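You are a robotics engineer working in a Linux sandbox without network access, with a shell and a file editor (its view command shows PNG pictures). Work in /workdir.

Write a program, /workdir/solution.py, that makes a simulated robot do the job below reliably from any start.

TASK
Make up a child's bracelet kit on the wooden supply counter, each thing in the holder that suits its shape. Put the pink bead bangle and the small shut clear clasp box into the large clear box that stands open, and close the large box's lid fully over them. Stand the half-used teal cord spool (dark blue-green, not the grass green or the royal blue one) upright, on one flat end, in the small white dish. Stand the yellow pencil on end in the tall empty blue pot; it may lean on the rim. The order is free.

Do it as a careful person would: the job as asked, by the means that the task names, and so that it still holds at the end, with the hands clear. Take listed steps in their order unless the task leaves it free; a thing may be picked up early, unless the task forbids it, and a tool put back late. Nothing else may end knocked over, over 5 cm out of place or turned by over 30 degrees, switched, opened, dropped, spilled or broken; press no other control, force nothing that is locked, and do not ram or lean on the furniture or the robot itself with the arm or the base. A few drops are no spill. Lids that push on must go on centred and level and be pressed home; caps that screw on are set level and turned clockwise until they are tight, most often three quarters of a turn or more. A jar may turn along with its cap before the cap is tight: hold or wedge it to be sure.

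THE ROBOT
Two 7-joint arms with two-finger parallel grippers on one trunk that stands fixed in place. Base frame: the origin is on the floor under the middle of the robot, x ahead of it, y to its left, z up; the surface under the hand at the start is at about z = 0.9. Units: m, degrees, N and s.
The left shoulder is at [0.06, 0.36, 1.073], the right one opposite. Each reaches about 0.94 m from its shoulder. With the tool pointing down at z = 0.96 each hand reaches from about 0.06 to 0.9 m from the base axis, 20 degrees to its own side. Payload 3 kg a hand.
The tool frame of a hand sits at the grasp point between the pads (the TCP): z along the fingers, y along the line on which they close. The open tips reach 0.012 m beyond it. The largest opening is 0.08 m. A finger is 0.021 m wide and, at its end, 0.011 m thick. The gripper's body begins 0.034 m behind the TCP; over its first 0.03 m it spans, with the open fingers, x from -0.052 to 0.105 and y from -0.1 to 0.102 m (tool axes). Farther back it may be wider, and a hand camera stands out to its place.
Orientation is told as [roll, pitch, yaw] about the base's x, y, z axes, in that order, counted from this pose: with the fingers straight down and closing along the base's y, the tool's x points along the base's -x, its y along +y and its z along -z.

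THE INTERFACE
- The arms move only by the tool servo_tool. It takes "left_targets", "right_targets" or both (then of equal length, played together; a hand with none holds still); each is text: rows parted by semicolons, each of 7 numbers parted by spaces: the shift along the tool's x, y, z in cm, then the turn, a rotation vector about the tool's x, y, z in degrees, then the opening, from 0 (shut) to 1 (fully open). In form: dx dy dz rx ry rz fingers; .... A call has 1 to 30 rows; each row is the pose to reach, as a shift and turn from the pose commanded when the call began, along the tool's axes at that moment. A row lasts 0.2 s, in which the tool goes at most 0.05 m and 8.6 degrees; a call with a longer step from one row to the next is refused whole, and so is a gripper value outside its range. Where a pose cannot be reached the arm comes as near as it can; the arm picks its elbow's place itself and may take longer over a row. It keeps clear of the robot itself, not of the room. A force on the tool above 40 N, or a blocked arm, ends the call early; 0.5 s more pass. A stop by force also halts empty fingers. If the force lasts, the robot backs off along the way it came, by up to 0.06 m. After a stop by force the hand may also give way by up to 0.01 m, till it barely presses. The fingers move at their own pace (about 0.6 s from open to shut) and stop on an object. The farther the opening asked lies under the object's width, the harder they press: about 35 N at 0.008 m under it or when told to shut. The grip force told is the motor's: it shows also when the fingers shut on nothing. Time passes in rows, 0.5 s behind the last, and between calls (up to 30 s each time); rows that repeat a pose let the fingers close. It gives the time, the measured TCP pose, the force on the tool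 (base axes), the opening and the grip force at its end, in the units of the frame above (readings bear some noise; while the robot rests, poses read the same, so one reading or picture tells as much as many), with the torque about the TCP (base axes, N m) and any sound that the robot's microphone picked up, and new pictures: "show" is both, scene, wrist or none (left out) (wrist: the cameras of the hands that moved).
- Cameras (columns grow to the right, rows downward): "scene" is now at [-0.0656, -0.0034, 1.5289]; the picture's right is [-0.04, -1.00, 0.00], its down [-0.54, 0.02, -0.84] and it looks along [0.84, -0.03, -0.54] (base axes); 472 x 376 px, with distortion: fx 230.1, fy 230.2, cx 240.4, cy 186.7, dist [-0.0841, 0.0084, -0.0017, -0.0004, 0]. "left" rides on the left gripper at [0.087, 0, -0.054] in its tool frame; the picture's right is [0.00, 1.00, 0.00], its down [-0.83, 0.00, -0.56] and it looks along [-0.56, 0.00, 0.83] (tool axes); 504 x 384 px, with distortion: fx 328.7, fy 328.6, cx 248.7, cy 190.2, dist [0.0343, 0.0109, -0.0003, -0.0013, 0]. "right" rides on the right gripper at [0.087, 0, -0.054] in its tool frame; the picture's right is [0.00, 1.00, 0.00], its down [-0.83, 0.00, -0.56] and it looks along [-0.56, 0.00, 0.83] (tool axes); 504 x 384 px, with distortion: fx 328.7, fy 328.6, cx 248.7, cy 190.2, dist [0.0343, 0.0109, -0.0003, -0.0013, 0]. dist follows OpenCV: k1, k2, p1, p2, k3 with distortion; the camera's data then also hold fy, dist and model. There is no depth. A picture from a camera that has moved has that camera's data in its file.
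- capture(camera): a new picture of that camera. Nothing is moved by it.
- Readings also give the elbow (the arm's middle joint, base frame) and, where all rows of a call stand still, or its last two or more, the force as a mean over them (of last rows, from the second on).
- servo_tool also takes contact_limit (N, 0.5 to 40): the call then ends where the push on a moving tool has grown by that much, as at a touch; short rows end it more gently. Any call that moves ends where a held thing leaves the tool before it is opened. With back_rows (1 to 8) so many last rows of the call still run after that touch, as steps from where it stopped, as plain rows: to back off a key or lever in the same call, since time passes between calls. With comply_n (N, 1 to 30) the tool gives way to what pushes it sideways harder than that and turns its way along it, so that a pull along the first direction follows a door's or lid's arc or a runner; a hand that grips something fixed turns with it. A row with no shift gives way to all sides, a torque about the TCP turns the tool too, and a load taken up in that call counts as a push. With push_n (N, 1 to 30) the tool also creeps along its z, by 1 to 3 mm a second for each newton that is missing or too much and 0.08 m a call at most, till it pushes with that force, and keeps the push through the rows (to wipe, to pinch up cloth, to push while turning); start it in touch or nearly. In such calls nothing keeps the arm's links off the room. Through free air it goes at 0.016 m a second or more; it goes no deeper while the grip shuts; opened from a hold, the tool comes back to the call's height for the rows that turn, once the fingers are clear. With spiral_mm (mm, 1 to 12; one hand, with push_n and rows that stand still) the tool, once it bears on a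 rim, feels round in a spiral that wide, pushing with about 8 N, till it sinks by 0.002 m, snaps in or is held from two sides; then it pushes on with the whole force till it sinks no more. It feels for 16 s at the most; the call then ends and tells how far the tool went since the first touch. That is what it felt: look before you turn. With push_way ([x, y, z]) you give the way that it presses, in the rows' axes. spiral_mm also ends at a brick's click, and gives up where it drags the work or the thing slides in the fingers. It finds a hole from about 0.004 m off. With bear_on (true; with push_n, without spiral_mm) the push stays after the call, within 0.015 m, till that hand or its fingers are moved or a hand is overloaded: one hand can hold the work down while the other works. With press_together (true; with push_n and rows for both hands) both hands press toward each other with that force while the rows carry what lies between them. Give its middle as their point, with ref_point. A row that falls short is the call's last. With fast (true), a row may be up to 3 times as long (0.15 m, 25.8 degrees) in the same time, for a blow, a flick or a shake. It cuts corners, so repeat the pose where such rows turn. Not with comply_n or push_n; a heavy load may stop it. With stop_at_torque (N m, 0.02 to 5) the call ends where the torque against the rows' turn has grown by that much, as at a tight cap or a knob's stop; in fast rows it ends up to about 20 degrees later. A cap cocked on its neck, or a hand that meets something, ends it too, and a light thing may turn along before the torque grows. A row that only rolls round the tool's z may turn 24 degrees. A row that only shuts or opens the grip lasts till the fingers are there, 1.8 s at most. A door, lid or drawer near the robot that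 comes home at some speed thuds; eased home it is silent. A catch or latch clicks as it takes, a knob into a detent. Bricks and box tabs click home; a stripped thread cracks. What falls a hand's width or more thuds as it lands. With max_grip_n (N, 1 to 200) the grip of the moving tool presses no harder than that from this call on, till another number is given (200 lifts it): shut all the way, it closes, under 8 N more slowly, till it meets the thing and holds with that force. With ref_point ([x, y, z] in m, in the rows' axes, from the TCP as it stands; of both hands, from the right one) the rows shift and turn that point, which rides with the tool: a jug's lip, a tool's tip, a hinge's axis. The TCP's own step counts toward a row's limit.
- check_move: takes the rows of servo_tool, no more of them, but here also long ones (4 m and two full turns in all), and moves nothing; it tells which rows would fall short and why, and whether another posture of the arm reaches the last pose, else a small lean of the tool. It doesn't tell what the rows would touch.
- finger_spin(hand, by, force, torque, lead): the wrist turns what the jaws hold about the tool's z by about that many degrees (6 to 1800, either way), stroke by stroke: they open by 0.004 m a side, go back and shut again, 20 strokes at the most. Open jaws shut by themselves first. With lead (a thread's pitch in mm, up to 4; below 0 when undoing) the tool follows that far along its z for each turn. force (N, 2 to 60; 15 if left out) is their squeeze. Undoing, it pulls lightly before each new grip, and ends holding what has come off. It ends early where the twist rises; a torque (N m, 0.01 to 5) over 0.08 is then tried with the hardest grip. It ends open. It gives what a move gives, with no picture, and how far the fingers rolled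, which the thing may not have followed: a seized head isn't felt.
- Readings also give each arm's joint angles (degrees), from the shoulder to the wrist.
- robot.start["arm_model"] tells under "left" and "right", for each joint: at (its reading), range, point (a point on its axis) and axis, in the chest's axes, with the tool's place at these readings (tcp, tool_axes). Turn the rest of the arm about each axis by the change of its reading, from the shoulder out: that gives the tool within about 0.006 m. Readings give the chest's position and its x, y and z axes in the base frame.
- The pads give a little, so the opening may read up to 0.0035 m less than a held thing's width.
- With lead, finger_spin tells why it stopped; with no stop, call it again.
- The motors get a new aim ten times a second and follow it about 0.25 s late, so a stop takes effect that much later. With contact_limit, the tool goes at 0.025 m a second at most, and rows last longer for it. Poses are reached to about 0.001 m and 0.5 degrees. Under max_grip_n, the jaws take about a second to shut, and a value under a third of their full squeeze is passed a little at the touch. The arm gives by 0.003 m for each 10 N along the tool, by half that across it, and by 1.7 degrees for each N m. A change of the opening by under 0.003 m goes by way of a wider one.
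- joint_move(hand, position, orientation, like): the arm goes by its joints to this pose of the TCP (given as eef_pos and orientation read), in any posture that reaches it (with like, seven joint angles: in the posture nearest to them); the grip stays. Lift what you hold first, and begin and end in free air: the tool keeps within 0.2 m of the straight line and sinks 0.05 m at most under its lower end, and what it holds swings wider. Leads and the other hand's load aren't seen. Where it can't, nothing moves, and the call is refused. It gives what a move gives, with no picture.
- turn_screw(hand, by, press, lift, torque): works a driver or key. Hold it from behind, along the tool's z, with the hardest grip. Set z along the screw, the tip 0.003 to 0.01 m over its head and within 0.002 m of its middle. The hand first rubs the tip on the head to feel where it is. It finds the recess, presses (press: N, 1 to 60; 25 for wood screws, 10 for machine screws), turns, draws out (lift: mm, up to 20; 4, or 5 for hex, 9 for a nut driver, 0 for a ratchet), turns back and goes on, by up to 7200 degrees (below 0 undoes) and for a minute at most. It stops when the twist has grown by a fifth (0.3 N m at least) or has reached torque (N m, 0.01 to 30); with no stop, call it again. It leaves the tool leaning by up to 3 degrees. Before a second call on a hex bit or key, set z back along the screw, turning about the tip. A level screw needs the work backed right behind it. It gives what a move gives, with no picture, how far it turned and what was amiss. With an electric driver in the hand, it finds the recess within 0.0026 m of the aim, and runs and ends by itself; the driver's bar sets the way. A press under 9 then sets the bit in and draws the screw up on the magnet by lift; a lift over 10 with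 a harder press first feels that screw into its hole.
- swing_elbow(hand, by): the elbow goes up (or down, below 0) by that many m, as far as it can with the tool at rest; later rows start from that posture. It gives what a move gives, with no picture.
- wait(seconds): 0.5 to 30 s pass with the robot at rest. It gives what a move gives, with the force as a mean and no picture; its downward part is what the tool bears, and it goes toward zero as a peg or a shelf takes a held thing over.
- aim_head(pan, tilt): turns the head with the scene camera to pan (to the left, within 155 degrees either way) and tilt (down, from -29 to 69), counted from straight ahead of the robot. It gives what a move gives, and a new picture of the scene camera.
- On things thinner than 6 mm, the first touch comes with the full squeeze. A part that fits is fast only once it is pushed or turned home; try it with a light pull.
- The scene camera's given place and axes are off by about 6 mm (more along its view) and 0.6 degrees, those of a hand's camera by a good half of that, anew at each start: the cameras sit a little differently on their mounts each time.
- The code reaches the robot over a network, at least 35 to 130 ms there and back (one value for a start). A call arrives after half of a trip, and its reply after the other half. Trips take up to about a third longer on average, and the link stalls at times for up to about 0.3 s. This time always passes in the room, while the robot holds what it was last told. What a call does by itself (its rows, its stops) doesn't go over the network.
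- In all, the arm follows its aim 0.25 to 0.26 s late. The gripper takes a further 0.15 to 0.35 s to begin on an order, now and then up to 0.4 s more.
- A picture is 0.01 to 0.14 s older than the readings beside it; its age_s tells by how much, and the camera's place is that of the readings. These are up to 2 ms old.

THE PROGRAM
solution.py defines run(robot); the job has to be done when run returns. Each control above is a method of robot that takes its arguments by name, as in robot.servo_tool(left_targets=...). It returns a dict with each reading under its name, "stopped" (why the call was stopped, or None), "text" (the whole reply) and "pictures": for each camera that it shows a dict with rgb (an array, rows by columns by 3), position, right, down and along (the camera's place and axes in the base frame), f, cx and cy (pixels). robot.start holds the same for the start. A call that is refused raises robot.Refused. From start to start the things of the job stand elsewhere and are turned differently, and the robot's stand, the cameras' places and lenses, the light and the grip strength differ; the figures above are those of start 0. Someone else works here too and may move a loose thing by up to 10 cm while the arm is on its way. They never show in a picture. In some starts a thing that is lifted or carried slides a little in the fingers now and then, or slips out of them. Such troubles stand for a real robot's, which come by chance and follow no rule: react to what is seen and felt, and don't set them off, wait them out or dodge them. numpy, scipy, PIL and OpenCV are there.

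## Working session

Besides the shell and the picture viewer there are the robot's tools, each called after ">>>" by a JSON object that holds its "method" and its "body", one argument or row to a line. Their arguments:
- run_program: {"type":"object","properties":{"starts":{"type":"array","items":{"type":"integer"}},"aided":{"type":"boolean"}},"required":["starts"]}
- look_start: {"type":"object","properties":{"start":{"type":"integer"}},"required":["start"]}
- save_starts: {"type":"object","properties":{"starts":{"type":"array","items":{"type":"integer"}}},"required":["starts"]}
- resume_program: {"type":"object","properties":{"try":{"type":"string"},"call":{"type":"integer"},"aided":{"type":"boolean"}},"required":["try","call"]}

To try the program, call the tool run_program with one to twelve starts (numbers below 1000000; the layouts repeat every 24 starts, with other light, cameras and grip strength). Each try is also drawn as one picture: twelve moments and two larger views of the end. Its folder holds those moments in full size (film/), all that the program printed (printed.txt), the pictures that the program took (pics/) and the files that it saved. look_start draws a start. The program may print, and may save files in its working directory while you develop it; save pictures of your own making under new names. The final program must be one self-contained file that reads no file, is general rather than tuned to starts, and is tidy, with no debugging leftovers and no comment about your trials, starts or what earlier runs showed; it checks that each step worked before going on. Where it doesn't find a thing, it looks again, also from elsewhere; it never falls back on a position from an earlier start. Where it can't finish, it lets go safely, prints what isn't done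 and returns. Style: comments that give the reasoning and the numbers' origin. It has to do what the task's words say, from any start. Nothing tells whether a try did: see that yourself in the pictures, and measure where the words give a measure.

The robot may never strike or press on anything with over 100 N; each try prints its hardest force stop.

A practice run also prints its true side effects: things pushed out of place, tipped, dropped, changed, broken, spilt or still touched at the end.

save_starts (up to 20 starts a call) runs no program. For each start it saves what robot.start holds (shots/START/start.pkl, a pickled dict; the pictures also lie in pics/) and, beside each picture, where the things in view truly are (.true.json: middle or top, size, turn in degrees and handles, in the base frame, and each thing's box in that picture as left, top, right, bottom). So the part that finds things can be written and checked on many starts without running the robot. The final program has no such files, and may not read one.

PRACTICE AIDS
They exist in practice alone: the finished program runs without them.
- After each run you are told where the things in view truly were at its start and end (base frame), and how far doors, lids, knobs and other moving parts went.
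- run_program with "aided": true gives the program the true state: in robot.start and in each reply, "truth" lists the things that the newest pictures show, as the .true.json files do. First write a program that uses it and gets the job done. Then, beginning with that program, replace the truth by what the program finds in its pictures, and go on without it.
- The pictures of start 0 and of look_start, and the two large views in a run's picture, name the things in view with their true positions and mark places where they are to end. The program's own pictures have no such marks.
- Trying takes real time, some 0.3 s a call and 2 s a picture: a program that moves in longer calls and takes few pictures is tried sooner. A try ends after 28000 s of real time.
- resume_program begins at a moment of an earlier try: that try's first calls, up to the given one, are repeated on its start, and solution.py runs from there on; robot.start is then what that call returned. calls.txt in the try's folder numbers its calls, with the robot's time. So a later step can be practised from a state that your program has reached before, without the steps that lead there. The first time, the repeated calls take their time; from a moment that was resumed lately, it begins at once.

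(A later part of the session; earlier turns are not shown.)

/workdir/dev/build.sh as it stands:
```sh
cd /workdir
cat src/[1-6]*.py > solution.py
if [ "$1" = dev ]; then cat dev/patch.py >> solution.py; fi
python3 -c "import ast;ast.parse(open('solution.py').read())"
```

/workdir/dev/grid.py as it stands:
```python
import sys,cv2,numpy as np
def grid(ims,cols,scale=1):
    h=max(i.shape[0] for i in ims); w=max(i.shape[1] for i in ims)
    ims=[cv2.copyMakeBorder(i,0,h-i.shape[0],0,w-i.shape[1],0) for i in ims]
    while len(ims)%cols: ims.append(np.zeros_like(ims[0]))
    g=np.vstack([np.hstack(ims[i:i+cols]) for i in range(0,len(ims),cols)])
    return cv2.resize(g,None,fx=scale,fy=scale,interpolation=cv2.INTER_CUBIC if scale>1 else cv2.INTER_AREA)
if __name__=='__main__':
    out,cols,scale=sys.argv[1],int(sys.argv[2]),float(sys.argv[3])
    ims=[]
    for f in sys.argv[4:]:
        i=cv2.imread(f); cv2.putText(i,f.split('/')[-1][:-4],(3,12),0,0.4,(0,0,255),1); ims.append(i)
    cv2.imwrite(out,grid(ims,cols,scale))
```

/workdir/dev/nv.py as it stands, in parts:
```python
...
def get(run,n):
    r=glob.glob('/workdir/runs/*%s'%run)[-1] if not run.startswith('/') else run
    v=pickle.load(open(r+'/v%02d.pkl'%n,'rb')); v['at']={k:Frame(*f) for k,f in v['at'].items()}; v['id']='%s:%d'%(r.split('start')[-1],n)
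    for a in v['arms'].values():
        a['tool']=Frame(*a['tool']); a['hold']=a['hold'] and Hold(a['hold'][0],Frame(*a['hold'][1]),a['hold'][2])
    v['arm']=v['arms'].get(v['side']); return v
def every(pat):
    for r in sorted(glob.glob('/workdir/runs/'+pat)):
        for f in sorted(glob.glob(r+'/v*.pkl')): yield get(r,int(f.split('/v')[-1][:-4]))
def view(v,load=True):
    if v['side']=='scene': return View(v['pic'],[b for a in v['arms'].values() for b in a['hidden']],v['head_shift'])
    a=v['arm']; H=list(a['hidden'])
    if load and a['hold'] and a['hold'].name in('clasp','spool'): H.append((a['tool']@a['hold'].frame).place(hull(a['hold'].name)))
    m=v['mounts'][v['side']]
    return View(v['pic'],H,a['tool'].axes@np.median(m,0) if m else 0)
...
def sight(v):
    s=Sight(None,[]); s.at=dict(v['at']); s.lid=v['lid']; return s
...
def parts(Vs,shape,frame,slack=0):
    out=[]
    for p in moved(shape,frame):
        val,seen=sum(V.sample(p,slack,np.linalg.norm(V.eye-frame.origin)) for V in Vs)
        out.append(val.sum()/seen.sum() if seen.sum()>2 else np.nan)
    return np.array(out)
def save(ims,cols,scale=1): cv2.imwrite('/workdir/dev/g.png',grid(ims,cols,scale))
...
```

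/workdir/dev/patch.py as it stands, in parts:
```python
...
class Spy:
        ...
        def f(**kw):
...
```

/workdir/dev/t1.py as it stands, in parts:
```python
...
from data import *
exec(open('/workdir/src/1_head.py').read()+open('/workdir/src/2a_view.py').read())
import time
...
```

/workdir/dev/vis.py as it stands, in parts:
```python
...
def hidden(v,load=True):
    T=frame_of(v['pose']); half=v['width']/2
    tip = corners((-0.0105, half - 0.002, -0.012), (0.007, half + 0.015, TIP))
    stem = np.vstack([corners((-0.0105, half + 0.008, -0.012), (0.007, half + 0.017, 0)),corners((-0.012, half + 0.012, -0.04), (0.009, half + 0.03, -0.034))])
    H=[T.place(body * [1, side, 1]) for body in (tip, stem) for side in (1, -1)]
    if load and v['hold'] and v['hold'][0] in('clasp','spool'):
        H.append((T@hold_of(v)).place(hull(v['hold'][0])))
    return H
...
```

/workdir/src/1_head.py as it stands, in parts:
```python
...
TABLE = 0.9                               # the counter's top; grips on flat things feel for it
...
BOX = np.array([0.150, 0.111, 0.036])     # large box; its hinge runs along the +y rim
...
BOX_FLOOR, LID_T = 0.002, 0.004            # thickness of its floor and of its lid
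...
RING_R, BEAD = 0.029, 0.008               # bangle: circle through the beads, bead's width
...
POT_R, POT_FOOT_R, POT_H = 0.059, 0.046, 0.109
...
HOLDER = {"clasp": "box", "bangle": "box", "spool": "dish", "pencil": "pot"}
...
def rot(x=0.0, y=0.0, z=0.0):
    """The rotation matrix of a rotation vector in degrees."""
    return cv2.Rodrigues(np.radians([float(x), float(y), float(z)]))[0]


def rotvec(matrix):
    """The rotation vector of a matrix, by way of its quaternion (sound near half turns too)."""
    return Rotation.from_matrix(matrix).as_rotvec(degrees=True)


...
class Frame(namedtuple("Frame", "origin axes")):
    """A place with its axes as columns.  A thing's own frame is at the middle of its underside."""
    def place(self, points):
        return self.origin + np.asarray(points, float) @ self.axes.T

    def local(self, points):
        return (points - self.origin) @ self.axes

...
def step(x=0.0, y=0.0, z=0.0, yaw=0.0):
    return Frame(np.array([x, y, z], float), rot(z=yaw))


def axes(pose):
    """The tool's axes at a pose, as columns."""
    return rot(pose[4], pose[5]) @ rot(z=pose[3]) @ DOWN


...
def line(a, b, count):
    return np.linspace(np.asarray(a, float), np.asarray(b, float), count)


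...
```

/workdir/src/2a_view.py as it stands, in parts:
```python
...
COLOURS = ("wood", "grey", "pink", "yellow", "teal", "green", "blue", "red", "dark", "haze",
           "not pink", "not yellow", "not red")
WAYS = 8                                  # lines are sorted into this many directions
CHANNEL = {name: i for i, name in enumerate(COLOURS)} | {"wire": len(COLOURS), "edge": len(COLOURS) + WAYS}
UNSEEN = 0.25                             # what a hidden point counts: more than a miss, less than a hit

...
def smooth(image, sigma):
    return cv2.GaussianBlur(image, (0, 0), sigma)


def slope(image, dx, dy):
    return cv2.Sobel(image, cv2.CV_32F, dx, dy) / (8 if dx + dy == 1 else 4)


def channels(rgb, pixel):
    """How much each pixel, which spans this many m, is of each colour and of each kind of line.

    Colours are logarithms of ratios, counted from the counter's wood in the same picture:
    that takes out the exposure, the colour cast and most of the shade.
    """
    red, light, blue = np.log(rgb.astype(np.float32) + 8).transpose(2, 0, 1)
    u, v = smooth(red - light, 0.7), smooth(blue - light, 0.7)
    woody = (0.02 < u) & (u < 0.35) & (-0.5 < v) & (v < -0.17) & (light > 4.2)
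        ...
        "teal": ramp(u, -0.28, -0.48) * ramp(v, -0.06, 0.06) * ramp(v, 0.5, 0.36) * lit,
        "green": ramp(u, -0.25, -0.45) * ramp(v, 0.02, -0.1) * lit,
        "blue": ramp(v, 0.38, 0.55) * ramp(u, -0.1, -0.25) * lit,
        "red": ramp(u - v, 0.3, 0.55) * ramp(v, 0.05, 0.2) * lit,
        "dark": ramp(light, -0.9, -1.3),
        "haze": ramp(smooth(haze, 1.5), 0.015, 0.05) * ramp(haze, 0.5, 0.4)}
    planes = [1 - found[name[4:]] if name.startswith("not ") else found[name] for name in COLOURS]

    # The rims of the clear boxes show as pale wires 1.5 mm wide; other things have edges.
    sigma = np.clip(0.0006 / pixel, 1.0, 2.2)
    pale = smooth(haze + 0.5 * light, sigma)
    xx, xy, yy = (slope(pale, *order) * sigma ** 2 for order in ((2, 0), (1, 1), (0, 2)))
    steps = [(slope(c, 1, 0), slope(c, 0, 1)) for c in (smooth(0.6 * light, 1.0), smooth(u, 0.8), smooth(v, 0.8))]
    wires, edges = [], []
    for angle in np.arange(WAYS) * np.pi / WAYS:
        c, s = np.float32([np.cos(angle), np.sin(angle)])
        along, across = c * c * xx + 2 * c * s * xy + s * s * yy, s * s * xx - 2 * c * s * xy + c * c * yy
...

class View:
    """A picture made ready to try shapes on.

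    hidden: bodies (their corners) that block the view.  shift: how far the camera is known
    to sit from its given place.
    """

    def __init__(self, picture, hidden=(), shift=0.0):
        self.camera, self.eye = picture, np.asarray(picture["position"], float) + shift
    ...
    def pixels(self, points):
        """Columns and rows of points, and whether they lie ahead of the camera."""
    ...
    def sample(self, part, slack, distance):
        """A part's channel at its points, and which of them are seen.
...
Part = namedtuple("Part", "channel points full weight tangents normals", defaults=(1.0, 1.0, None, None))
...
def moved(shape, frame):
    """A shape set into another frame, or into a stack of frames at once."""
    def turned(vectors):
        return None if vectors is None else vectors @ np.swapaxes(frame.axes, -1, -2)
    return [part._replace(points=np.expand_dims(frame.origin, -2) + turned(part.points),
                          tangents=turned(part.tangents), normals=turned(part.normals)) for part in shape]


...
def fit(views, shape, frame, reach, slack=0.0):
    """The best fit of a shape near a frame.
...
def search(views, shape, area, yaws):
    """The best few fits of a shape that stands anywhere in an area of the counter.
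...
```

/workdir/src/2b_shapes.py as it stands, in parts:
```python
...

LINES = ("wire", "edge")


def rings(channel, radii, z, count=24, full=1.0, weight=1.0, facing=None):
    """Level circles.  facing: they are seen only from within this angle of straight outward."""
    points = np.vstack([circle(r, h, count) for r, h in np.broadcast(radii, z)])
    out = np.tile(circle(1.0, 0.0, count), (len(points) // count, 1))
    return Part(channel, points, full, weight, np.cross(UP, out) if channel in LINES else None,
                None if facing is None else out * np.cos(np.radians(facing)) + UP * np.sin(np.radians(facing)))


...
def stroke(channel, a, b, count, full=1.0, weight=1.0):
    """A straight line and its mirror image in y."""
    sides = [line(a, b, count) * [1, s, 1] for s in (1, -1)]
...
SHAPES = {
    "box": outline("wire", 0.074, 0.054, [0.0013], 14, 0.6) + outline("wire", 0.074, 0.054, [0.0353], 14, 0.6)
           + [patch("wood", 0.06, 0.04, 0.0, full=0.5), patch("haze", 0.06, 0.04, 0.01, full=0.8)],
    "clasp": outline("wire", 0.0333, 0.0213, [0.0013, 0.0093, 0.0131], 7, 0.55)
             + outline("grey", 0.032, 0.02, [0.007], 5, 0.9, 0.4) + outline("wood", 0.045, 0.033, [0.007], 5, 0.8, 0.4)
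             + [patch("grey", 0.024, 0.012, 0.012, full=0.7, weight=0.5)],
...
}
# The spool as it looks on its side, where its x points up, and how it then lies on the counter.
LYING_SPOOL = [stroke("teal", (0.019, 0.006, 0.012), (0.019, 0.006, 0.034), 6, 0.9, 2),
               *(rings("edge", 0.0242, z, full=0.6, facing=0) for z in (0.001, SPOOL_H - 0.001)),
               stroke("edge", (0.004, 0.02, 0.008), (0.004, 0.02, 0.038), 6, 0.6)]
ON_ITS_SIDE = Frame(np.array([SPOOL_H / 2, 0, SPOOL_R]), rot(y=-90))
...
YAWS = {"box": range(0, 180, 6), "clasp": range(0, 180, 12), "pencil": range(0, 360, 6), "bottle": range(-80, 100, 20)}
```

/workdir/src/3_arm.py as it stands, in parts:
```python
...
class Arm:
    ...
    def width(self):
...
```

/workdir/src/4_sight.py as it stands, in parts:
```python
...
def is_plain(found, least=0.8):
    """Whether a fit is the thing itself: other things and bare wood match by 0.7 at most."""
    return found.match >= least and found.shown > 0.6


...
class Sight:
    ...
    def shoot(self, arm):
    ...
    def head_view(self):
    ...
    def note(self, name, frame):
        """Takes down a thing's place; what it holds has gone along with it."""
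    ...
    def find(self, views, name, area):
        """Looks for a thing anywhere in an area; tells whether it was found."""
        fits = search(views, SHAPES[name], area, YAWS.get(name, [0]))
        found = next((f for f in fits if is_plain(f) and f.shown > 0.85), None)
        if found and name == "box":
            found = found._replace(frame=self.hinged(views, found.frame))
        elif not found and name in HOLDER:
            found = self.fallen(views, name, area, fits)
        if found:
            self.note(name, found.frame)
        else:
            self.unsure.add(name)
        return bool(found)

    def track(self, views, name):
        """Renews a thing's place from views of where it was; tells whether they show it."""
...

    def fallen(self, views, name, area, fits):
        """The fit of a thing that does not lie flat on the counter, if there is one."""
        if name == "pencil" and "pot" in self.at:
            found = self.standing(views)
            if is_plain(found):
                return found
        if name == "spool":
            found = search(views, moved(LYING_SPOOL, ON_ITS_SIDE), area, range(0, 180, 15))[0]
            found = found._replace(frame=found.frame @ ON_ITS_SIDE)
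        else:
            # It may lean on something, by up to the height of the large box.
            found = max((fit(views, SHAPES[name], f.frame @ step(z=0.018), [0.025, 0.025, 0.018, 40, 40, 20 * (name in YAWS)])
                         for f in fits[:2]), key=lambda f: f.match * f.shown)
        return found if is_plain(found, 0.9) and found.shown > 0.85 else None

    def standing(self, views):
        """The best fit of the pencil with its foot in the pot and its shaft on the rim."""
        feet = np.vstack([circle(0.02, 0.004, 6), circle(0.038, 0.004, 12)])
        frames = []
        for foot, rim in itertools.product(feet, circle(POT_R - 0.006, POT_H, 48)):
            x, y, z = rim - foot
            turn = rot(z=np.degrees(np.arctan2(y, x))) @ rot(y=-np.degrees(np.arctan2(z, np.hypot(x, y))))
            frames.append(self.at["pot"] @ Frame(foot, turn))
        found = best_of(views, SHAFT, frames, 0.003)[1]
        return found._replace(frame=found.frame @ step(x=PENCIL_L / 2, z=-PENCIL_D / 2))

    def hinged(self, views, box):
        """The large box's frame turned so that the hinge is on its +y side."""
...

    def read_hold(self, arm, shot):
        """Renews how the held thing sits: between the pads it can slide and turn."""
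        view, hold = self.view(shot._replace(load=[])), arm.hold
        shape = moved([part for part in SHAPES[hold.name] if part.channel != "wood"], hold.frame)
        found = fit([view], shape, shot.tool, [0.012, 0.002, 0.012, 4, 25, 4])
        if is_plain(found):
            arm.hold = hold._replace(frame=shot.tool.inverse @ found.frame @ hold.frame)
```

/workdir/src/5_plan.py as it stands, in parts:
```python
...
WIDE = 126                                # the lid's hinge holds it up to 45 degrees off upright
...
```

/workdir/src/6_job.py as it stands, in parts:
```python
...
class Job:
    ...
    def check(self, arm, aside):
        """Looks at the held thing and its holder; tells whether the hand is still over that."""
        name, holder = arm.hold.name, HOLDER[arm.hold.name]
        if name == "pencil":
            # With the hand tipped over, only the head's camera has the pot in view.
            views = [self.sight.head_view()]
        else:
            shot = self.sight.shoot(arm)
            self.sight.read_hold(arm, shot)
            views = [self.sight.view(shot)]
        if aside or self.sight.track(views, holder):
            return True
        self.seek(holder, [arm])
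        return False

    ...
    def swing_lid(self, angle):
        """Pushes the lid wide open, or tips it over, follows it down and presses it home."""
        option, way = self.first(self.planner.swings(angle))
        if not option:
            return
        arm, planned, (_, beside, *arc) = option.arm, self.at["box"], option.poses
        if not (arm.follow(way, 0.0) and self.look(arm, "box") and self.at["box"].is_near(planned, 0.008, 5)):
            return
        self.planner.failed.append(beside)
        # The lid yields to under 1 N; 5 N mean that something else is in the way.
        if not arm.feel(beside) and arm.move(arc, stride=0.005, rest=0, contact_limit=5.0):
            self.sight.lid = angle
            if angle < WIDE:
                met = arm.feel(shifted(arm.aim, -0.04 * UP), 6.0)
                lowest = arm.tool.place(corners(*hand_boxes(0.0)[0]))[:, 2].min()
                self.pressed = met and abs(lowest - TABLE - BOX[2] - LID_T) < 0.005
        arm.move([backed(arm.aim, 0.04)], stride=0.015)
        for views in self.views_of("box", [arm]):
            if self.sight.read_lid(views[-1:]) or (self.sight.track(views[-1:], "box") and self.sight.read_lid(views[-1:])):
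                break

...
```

View /workdir/dev/g.png

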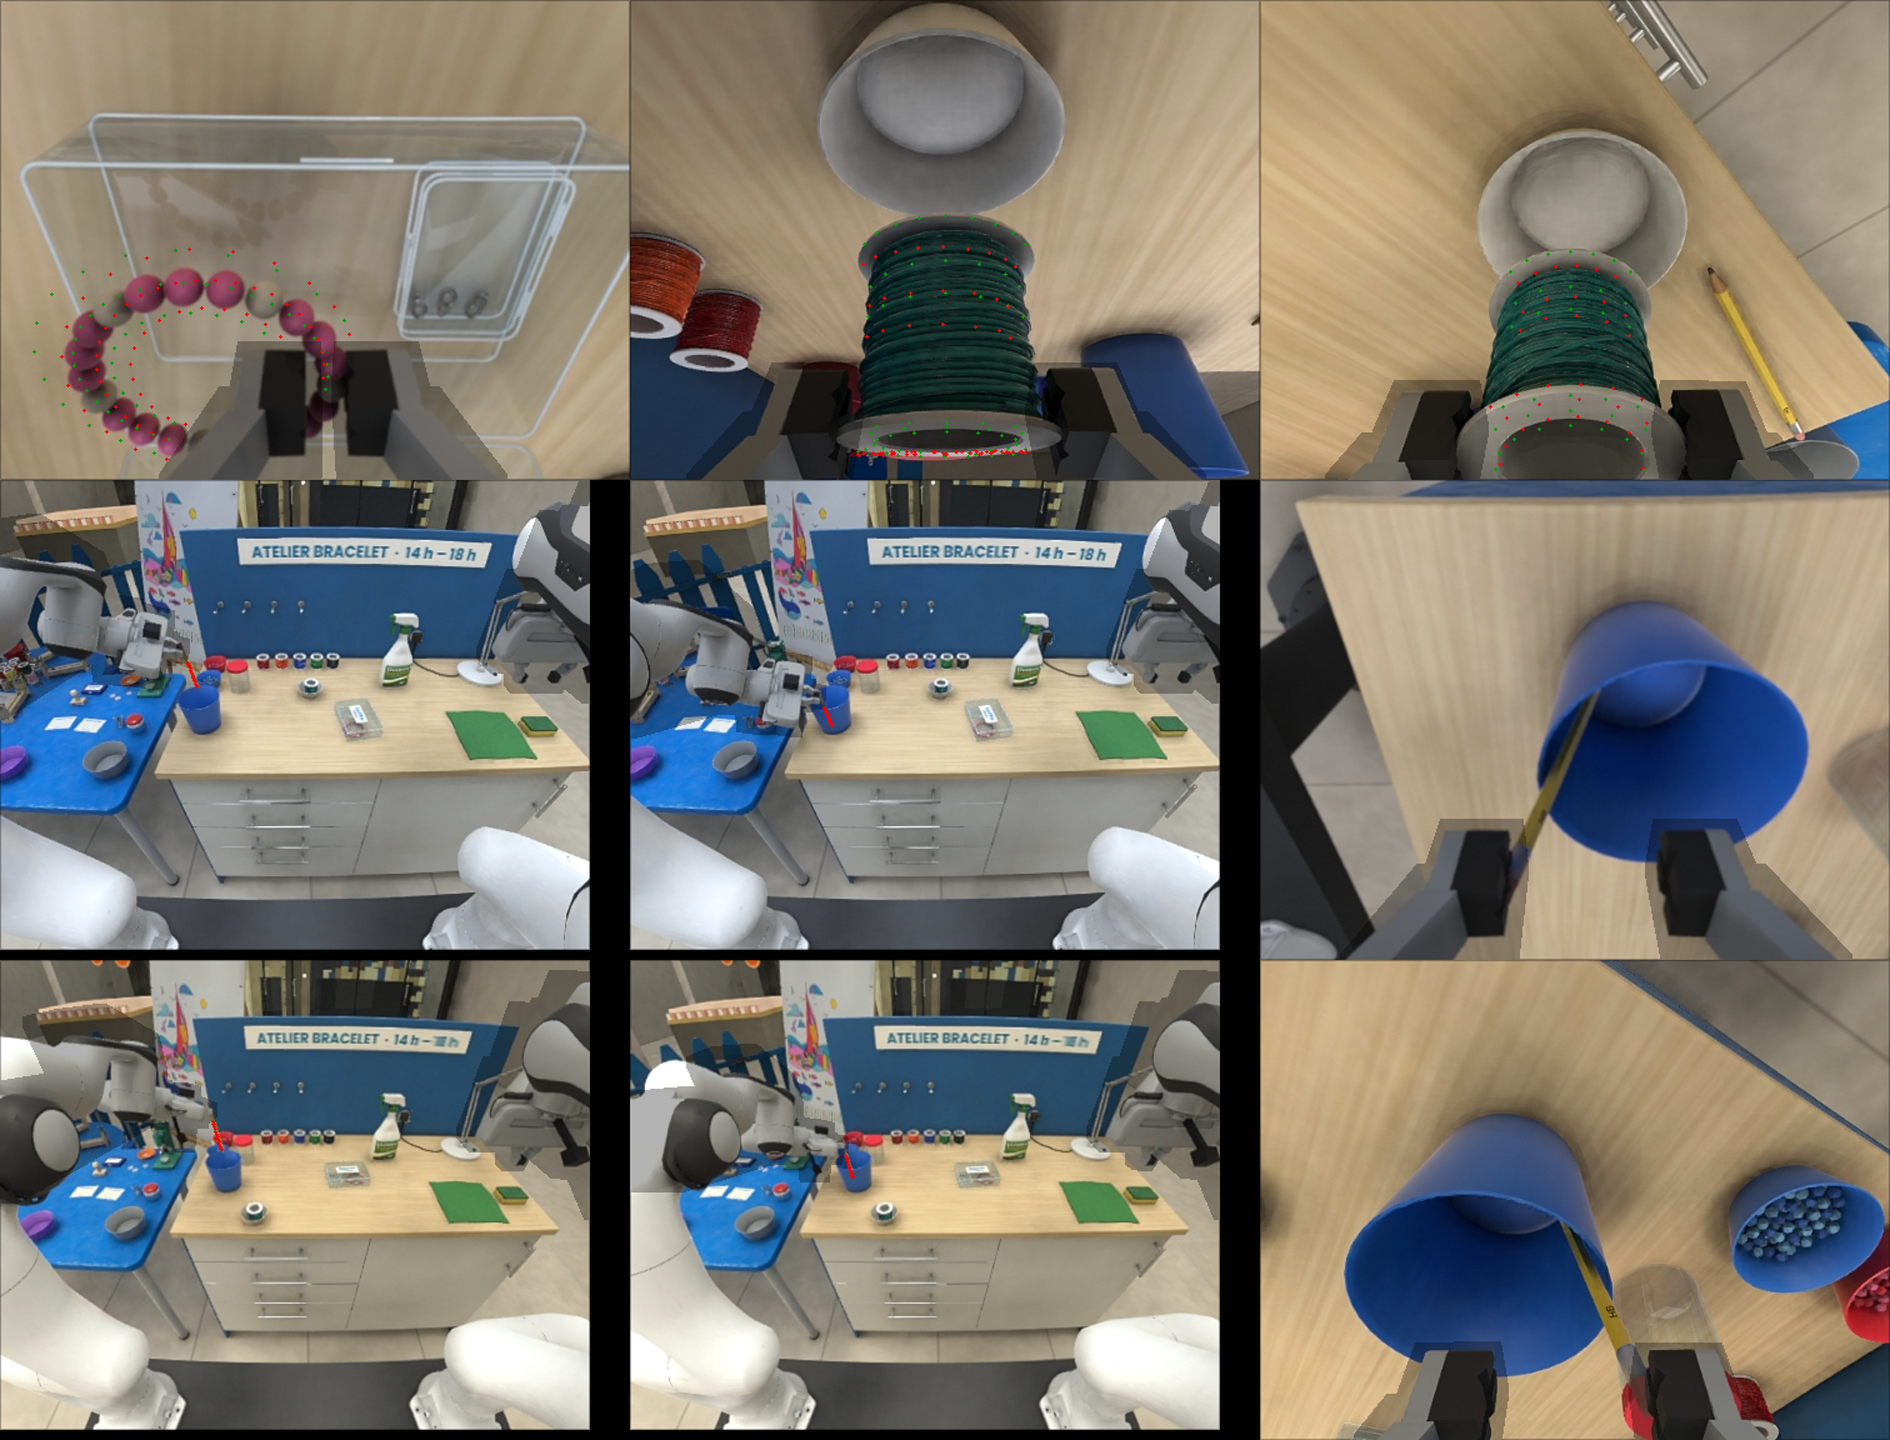

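```bash
cd /workdir && cat > dev/u2.py <<'E'
from nv import *
ims=[]
for r,n in (('start48',31),('start61',27)):
    v=get(r,n); V=view(v); a=v['arms']['left']; F=a['tool']@a['hold'].frame
    c,rw,_=V.pixels(F.origin[None]); c,rw=int(c[0]),int(rw[0])
    t=v['T']['pencil']; print(t, F.place([0,0,.004]))
    for im in (V.camera['rgb'][...,::-1],np.dstack([V.levels[0][CHANNEL['yellow']]]*3)):
        ims.append(cv2.resize(np.ascontiguousarray(im[rw-40:rw+50,c-45:c+45]),None,fx=5,fy=5,interpolation=0))
    sh=[Part('yellow',line((-.02,0,.004),(.06,0,.004),16))]
    for sl in(.002,.008): print([round(float(parts([V],moved(sh,a['hold'].frame),a['tool']@Frame(np.zeros(3),rot(y=t)),sl)[0]),2) for t in range(-30,31,5)])
save(ims,4)
E
python3 dev/u2.py
```

```text
{'name': 'pencil', 'centre': [0.599, 0.288, 1.113], 'size': [0.172, 0.008, 0.008], 'yaw': -1.0, 'tilt': 81, 'foot_top_z': [1.028, 1.198]} [0.598 0.288 1.116]
[0.0, 0.0, 0.0, 0.0, 0.0, 0.13, 0.37, 0.15, 0.02, 0.0, 0.0, 0.0, 0.0]
[0.0, 0.0, 0.0, 0.01, 0.2, 0.41, 0.47, 0.32, 0.1, 0.0, 0.0, 0.0, 0.0]
{'name': 'pencil', 'centre': [0.714, 0.26, 1.114], 'size': [0.172, 0.008, 0.008], 'yaw': -134.0, 'tilt': 92, 'foot_top_z': [1.029, 1.2]} [0.714 0.26  1.118]
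[0.0, 0.0, 0.0, 0.0, 0.0, 0.0, 0.0, 0.0, 0.0, 0.0, 0.0, 0.0, 0.0]
[0.0, 0.0, 0.0, 0.0, 0.0, 0.0, 0.0, 0.0, 0.0, 0.0, 0.0, 0.0, 0.0]
```

View /workdir/dev/g.png

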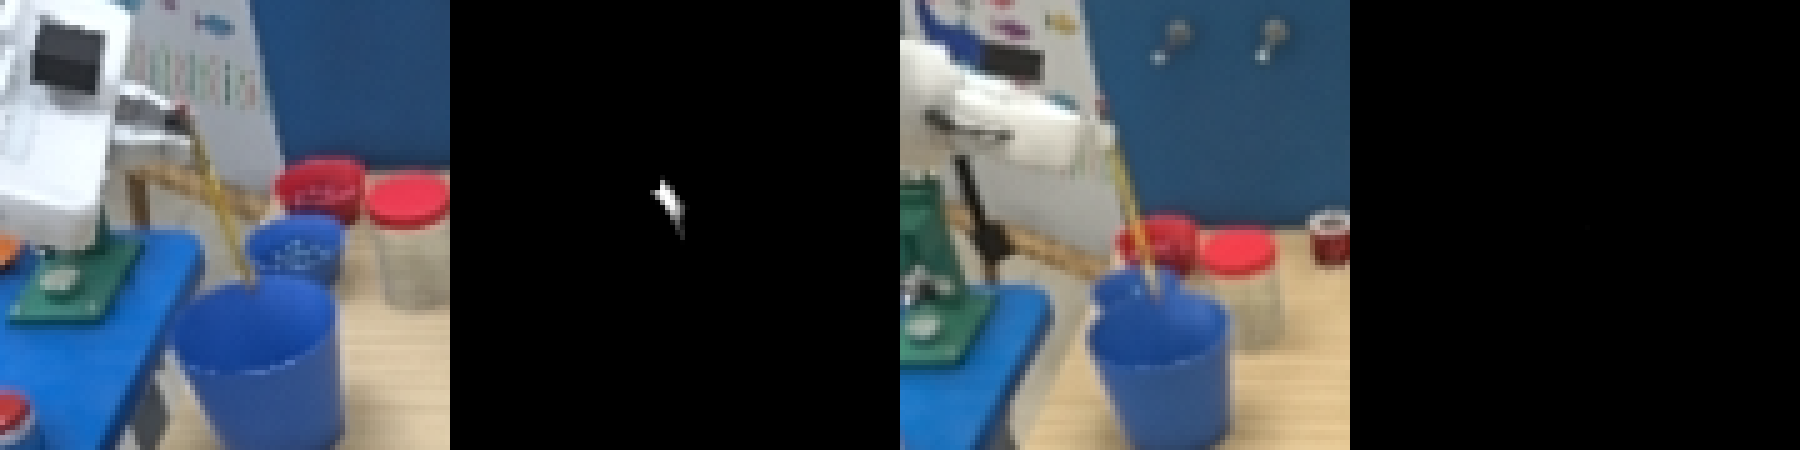

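```bash
cd /workdir && python3 - <<'E'
p='src/2a_view.py'; s=open(p).read()
s=s.replace('''WAYS = 8                                  # lines are sorted into this many directions
CHANNEL = {name: i for i, name in enumerate(COLOURS)} | {"wire": len(COLOURS), "edge": len(COLOURS) + WAYS}
''','''LINES, WAYS = ("wire", "streak", "edge"), 8     # lines are sorted into this many directions
CHANNEL = ({name: i for i, name in enumerate(COLOURS)}
           | {name: len(COLOURS) + i * WAYS for i, name in enumerate(LINES)})
TURNS = np.float32([(np.cos(a), np.sin(a)) for a in np.arange(WAYS) * np.pi / WAYS])
''')
a=s.index("    # The rims of the clear boxes show"); b=s.index("class View:")
s=s[:a]+'''    # The rims of the clear boxes show as pale wires 1.5 mm wide, and a far pencil as a streak
    # that is yellower than its ground; other things have edges.
    planes += ridges(haze + 0.5 * light, np.clip(0.0006 / pixel, 1.0, 2.2)) + ridges(-0.5 * v, 1.0)
    steps = [(slope(c, 1, 0), slope(c, 0, 1)) for c in (smooth(0.6 * light, 1.0), smooth(u, 0.8), smooth(v, 0.8))]
    edges = [sum(np.abs(c * y - s * x) - np.abs(c * x + s * y) for x, y in steps) for c, s in TURNS]
    return planes + [1 - np.exp(-np.maximum(e - 0.008, 0) / 0.05) for e in edges]


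'''+s[b:]
s=s.replace('''def channels(rgb, pixel):''','''def ridges(image, sigma):
    """For each direction, how much each pixel lies on a bright line of about this half width."""
    image = smooth(image, sigma)
    xx, xy, yy = (slope(image, *order) * sigma ** 2 for order in ((2, 0), (1, 1), (0, 2)))
    bends = [(c * c * xx + 2 * c * s * xy + s * s * yy, s * s * xx - 2 * c * s * xy + c * c * yy) for c, s in TURNS]
    return [1 - np.exp(-np.maximum(-across - np.abs(along) - 0.004, 0) / 0.02) for along, across in bends]


def channels(rgb, pixel):''')
open(p,'w').write(s)
p='src/2b_shapes.py'; s=open(p).read()
s=s.replace('''LINES = ("wire", "edge")


''','')
s=s.replace("# The spool as it looks on its side",'''# Things in the hand, where no wood need be round them.  The pencil is seen by the head's camera.
HELD = {"clasp": [part for part in SHAPES["clasp"] if part.channel != "wood"],
        "bangle": [rings("pink", [RING_R - 0.002, RING_R + 0.002], 0.004, 40, 0.7, 2), rings("not pink", [0.021, 0.037], 0.004)],
        "spool": [rings("teal", 0.02, [0.007, 0.02, 0.032], 16, 0.8, 2, -14), *SHAPES["spool"][1:]],
        "pencil": [stroke("streak", (-0.01, 0, 0.004), (0.065, 0, 0.004), 16, 0.7)]}
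# The spool as it looks on its side''',1)
open(p,'w').write(s)
p='src/4_sight.py'; s=open(p).read()
s=s.replace("found.shown > 0.6","found.shown > 0.5")
s=s.replace('''        fits = search(views, SHAPES[name], area, YAWS.get(name, [0]))
        found = next((f for f in fits if is_plain(f) and f.shown > 0.85), None)
        if found and name == "box":
            found = found._replace(frame=self.hinged(views, found.frame))
        elif not found and name in HOLDER:
            found = self.fallen(views, name, area, fits)
        if found:
            self.note(name, found.frame)
        else:
            self.unsure.add(name)
        return bool(found)
''','''        for found, least in self.guesses(views, name, area):
            if is_plain(found, least) and found.shown > 0.7:
                self.note(name, self.hinged(views, found.frame) if name == "box" else found.frame)
                return True
        self.unsure.add(name)
        return False
''')
a=s.index("    def fallen("); b=s.index("    def standing(")
s=s[:a]+'''    def guesses(self, views, name, area):
        """Yields fits of a thing, each with the match that it needs: the freer a fit, the more."""
        # Seen from one side, a pencil in the pot could pass for one that lies behind it.
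        if name == "pencil" and "pot" in self.at:
            yield self.standing(views), 0.9
        fits = search(views, SHAPES[name], area, YAWS.get(name, [0]))
        yield from ((found, 0.8) for found in fits)
        if name == "spool":
            found = search(views, moved(LYING_SPOOL, ON_ITS_SIDE), area, range(0, 180, 15))[0]
            yield found._replace(frame=found.frame @ ON_ITS_SIDE), 0.85
        if name in HOLDER:
            # It may lean on something, by up to the height of the large box.
            reach = [0.025, 0.025, 0.018, 40, 40, 20 * (name in YAWS)]
            yield from ((fit(views, SHAPES[name], found.frame @ step(z=0.018), reach), 0.95) for found in fits[:2])

'''+s[b:]
a=s.index("    def read_hold(")
s=s[:a]+'''    def read_hold(self, arm, view):
        """Renews how the held thing sits: between the pads it can slide and turn."""
        hold, tool = arm.hold, arm.tool
        shape, error = moved(HELD[hold.name], hold.frame), 0.008 if hold.name == "pencil" else 0.002
        firm = fit([view], shape, tool, [error, error, error, 2, 2, 2])
        slid = fit([view], shape, tool, [0.012, error, 0.012, 4, 32, 4])
        # One camera tells depth poorly, so a slide is only believed where it fits clearly better.
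        if is_plain(slid) and slid.match > firm.match + 0.06:
            shift = tool.inverse @ slid.frame
            if hold.name == "pencil":
                shift = shift._replace(origin=np.zeros(3))      # that much is the head camera's own error
            arm.hold = hold._replace(frame=shift @ hold.frame)
'''
open(p,'w').write(s)
p='src/6_job.py'; s=open(p).read()
s=s.replace('''            views = [self.sight.head_view()]
        else:
            shot = self.sight.shoot(arm)
            self.sight.read_hold(arm, shot)
            views = [self.sight.view(shot)]
        if aside or self.sight.track(views, holder):''','''            view = self.sight.head_view()
            self.sight.read_hold(arm, view)
        else:
            shot = self.sight.shoot(arm)
            view = self.sight.view(shot)
            self.sight.read_hold(arm, self.sight.view(shot._replace(load=[])))
        if aside or self.sight.track([view], holder):''')
s=s.replace('''        self.planner.failed.append(beside)
        # The lid yields''','''        # The lid yields''').replace('''                self.pressed = met and abs(lowest - TABLE - BOX[2] - LID_T) < 0.005
''','''                self.pressed = met and abs(lowest - TABLE - BOX[2] - LID_T) < 0.005
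        if self.sight.lid != WIDE and not self.pressed:
            self.planner.failed.append(beside)
''')
open(p,'w').write(s)
E
cat > dev/u2.py <<'E'
from nv import *
for r,n in (('start48',31),('start61',27)):
    v=get(r,n); V=view(v); a=v['arms']['left']
    sh=moved(HELD['pencil'],a['hold'].frame)
    print([round(float(fit([V],sh,a['tool']@Frame(np.zeros(3),rot(y=t)),[.008]*3+[2]*3).match),2) for t in range(-30,31,5)])
    for t in (-20,-10,0,10,20):
        T=a['tool']@Frame(np.zeros(3),rot(y=t)); f=fit([V],sh,T,[.012,.008,.012,4,32,4]); print(t,f.match,rotvec(T.axes.T@f.frame.axes),T.local(f.frame.origin))
for r,n in (('start48',33),('start61',29),('start48',37),('start48',28),('start48',25)):
    v=get(r,n); f=sight(v).standing([view(v)]); print(f.match,f.shown,f.frame.place([0,0,.004]),v['T']['pencil']['centre'])
E
python3 dev/u2.py
```

```text
[0.14, 0.16, 0.16, 0.3, 0.88, 1.09, 1.09, 1.09, 0.85, 0.46, 0.41, 0.07, 0.26]
-20 1.0963739 [ 3.498 20.106  2.606] [ 0.005  0.008 -0.003]
-10 1.0956717 [-1.623 13.337  3.649] [0.004 0.003 0.004]
0 1.0989442 [-0.835  1.693  3.913] [0.009 0.007 0.002]
10 1.097543 [-2.388 -8.665  1.653] [ 0.003 -0.001  0.002]
20 1.0970756 [ -2.5   -18.823   0.759] [0.002 0.003 0.001]
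[0.12, 0.13, 0.31, 0.82, 1.14, 1.18, 1.18, 1.17, 0.97, 0.42, 0.23, 0.26, 0.3]
-20 1.1853946 [-2.939 18.986  2.283] [ 0.007 -0.003  0.003]
-10 1.1853946 [-3.61   9.4    0.578] [0.008 0.005 0.007]
0 1.1851845 [-1.944 -0.12   0.026] [-0.    -0.003  0.003]
10 1.1847641 [ -1.602 -10.629  -2.066] [0.    0.003 0.004]
20 1.1849743 [ -1.699 -21.146   2.749] [ 0.004 -0.005  0.006]
1.0520937 0.97239655 [0.564 0.285 0.988] [0.564, 0.291, 0.987]
1.1008629 0.9733515 [0.733 0.276 0.985] [0.731, 0.284, 0.988]
1.0928142 0.9733515 [0.576 0.272 0.98 ] [0.564, 0.291, 0.987]
1.0541803 0.4483557 [0.616 0.246 0.981] [0.56, 0.149, 0.904]
1.0 0.3157387 [0.658 0.29  0.986] [0.507, 0.142, 0.904]
```

```bash
cd /workdir && python3 - <<'E'
p='src/4_sight.py'; s=open(p).read()
s=s.replace('''        if name == "pencil" and "pot" in self.at:
            yield self.standing(views), 0.9
''','''        if name == "pencil" and self.is_pot_filled(views):
            yield self.standing(views), 0.85
            return
''')
s=s.replace('''    def standing(self, views):''','''    def is_pot_filled(self, views):
        """Whether there is yellow within the pot's outline, where the counter is hidden."""
        pot = "pot" in self.at and fit(views, SHAPES["pot"], self.at["pot"], [0.015, 0.015, 0, 0, 0, 0])
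        if not (pot and is_plain(pot)):
            return False
        discs = moved([rings("yellow", np.tile(np.arange(0.004, 0.05, 0.004), 2), np.repeat([0.08, POT_H], 12), 60)], pot.frame)
        value, seen = sum(view.sample(discs[0], 0, 1) for view in views).sum(1)
        # Even seen end on, the pencil covers a two-hundredth of it.
        return value > 0.004 * seen

    def standing(self, views):''')
open(p,'w').write(s)
E
cat > dev/u2.py <<'E'
from nv import *
for v in every('014*'):
    if v['side']!='scene' and 'pot' in v['at'] and 'spare tool pot' in v['now']:
        print(v['id'],sight(v).is_pot_filled([view(v)]),v['T']['pencil']['centre'][2],end=' | ')
E
python3 dev/u2.py; sh dev/build.sh dev
```

```text
48:9 False 0.904 | 48:10 False 0.904 | 48:11 False 0.904 | 48:12 False 0.904 | 48:13 False 0.904 | 48:14 False 0.904 | 48:15 False 0.904 | 48:16 False 0.904 | 48:17 False 0.904 | 48:18 False 0.904 | 48:19 False 0.904 | 48:20 False 0.904 | 48:21 False 0.904 | 48:22 False 0.904 | 48:23 False 0.904 | 48:24 False 0.904 | 48:25 False 0.904 | 48:26 False 0.904 | 48:27 False 0.904 | 48:28 False 0.904 | 48:29 False 0.904 | 48:30 False 0.904 | 48:33 False 0.987 | 48:34 False 0.987 | 48:35 False 0.987 | 48:36 False 0.987 | 48:37 True 0.987 | 61:9 False 0.904 | 61:10 False 0.904 | 61:11 False 0.904 | 61:12 False 0.904 | 61:13 False 0.904 | 61:14 False 0.904 | 61:15 False 0.904 | 61:16 False 0.904 | 61:17 False 0.904 | 61:18 False 0.904 | 61:19 False 0.904 | 61:20 False 0.904 | 61:21 False 0.904 | 61:22 False 0.904 | 61:23 False 0.904 | 61:24 False 0.904 | 61:25 False 0.904 | 61:26 False 0.904 | 61:29 False 0.988 | 
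```

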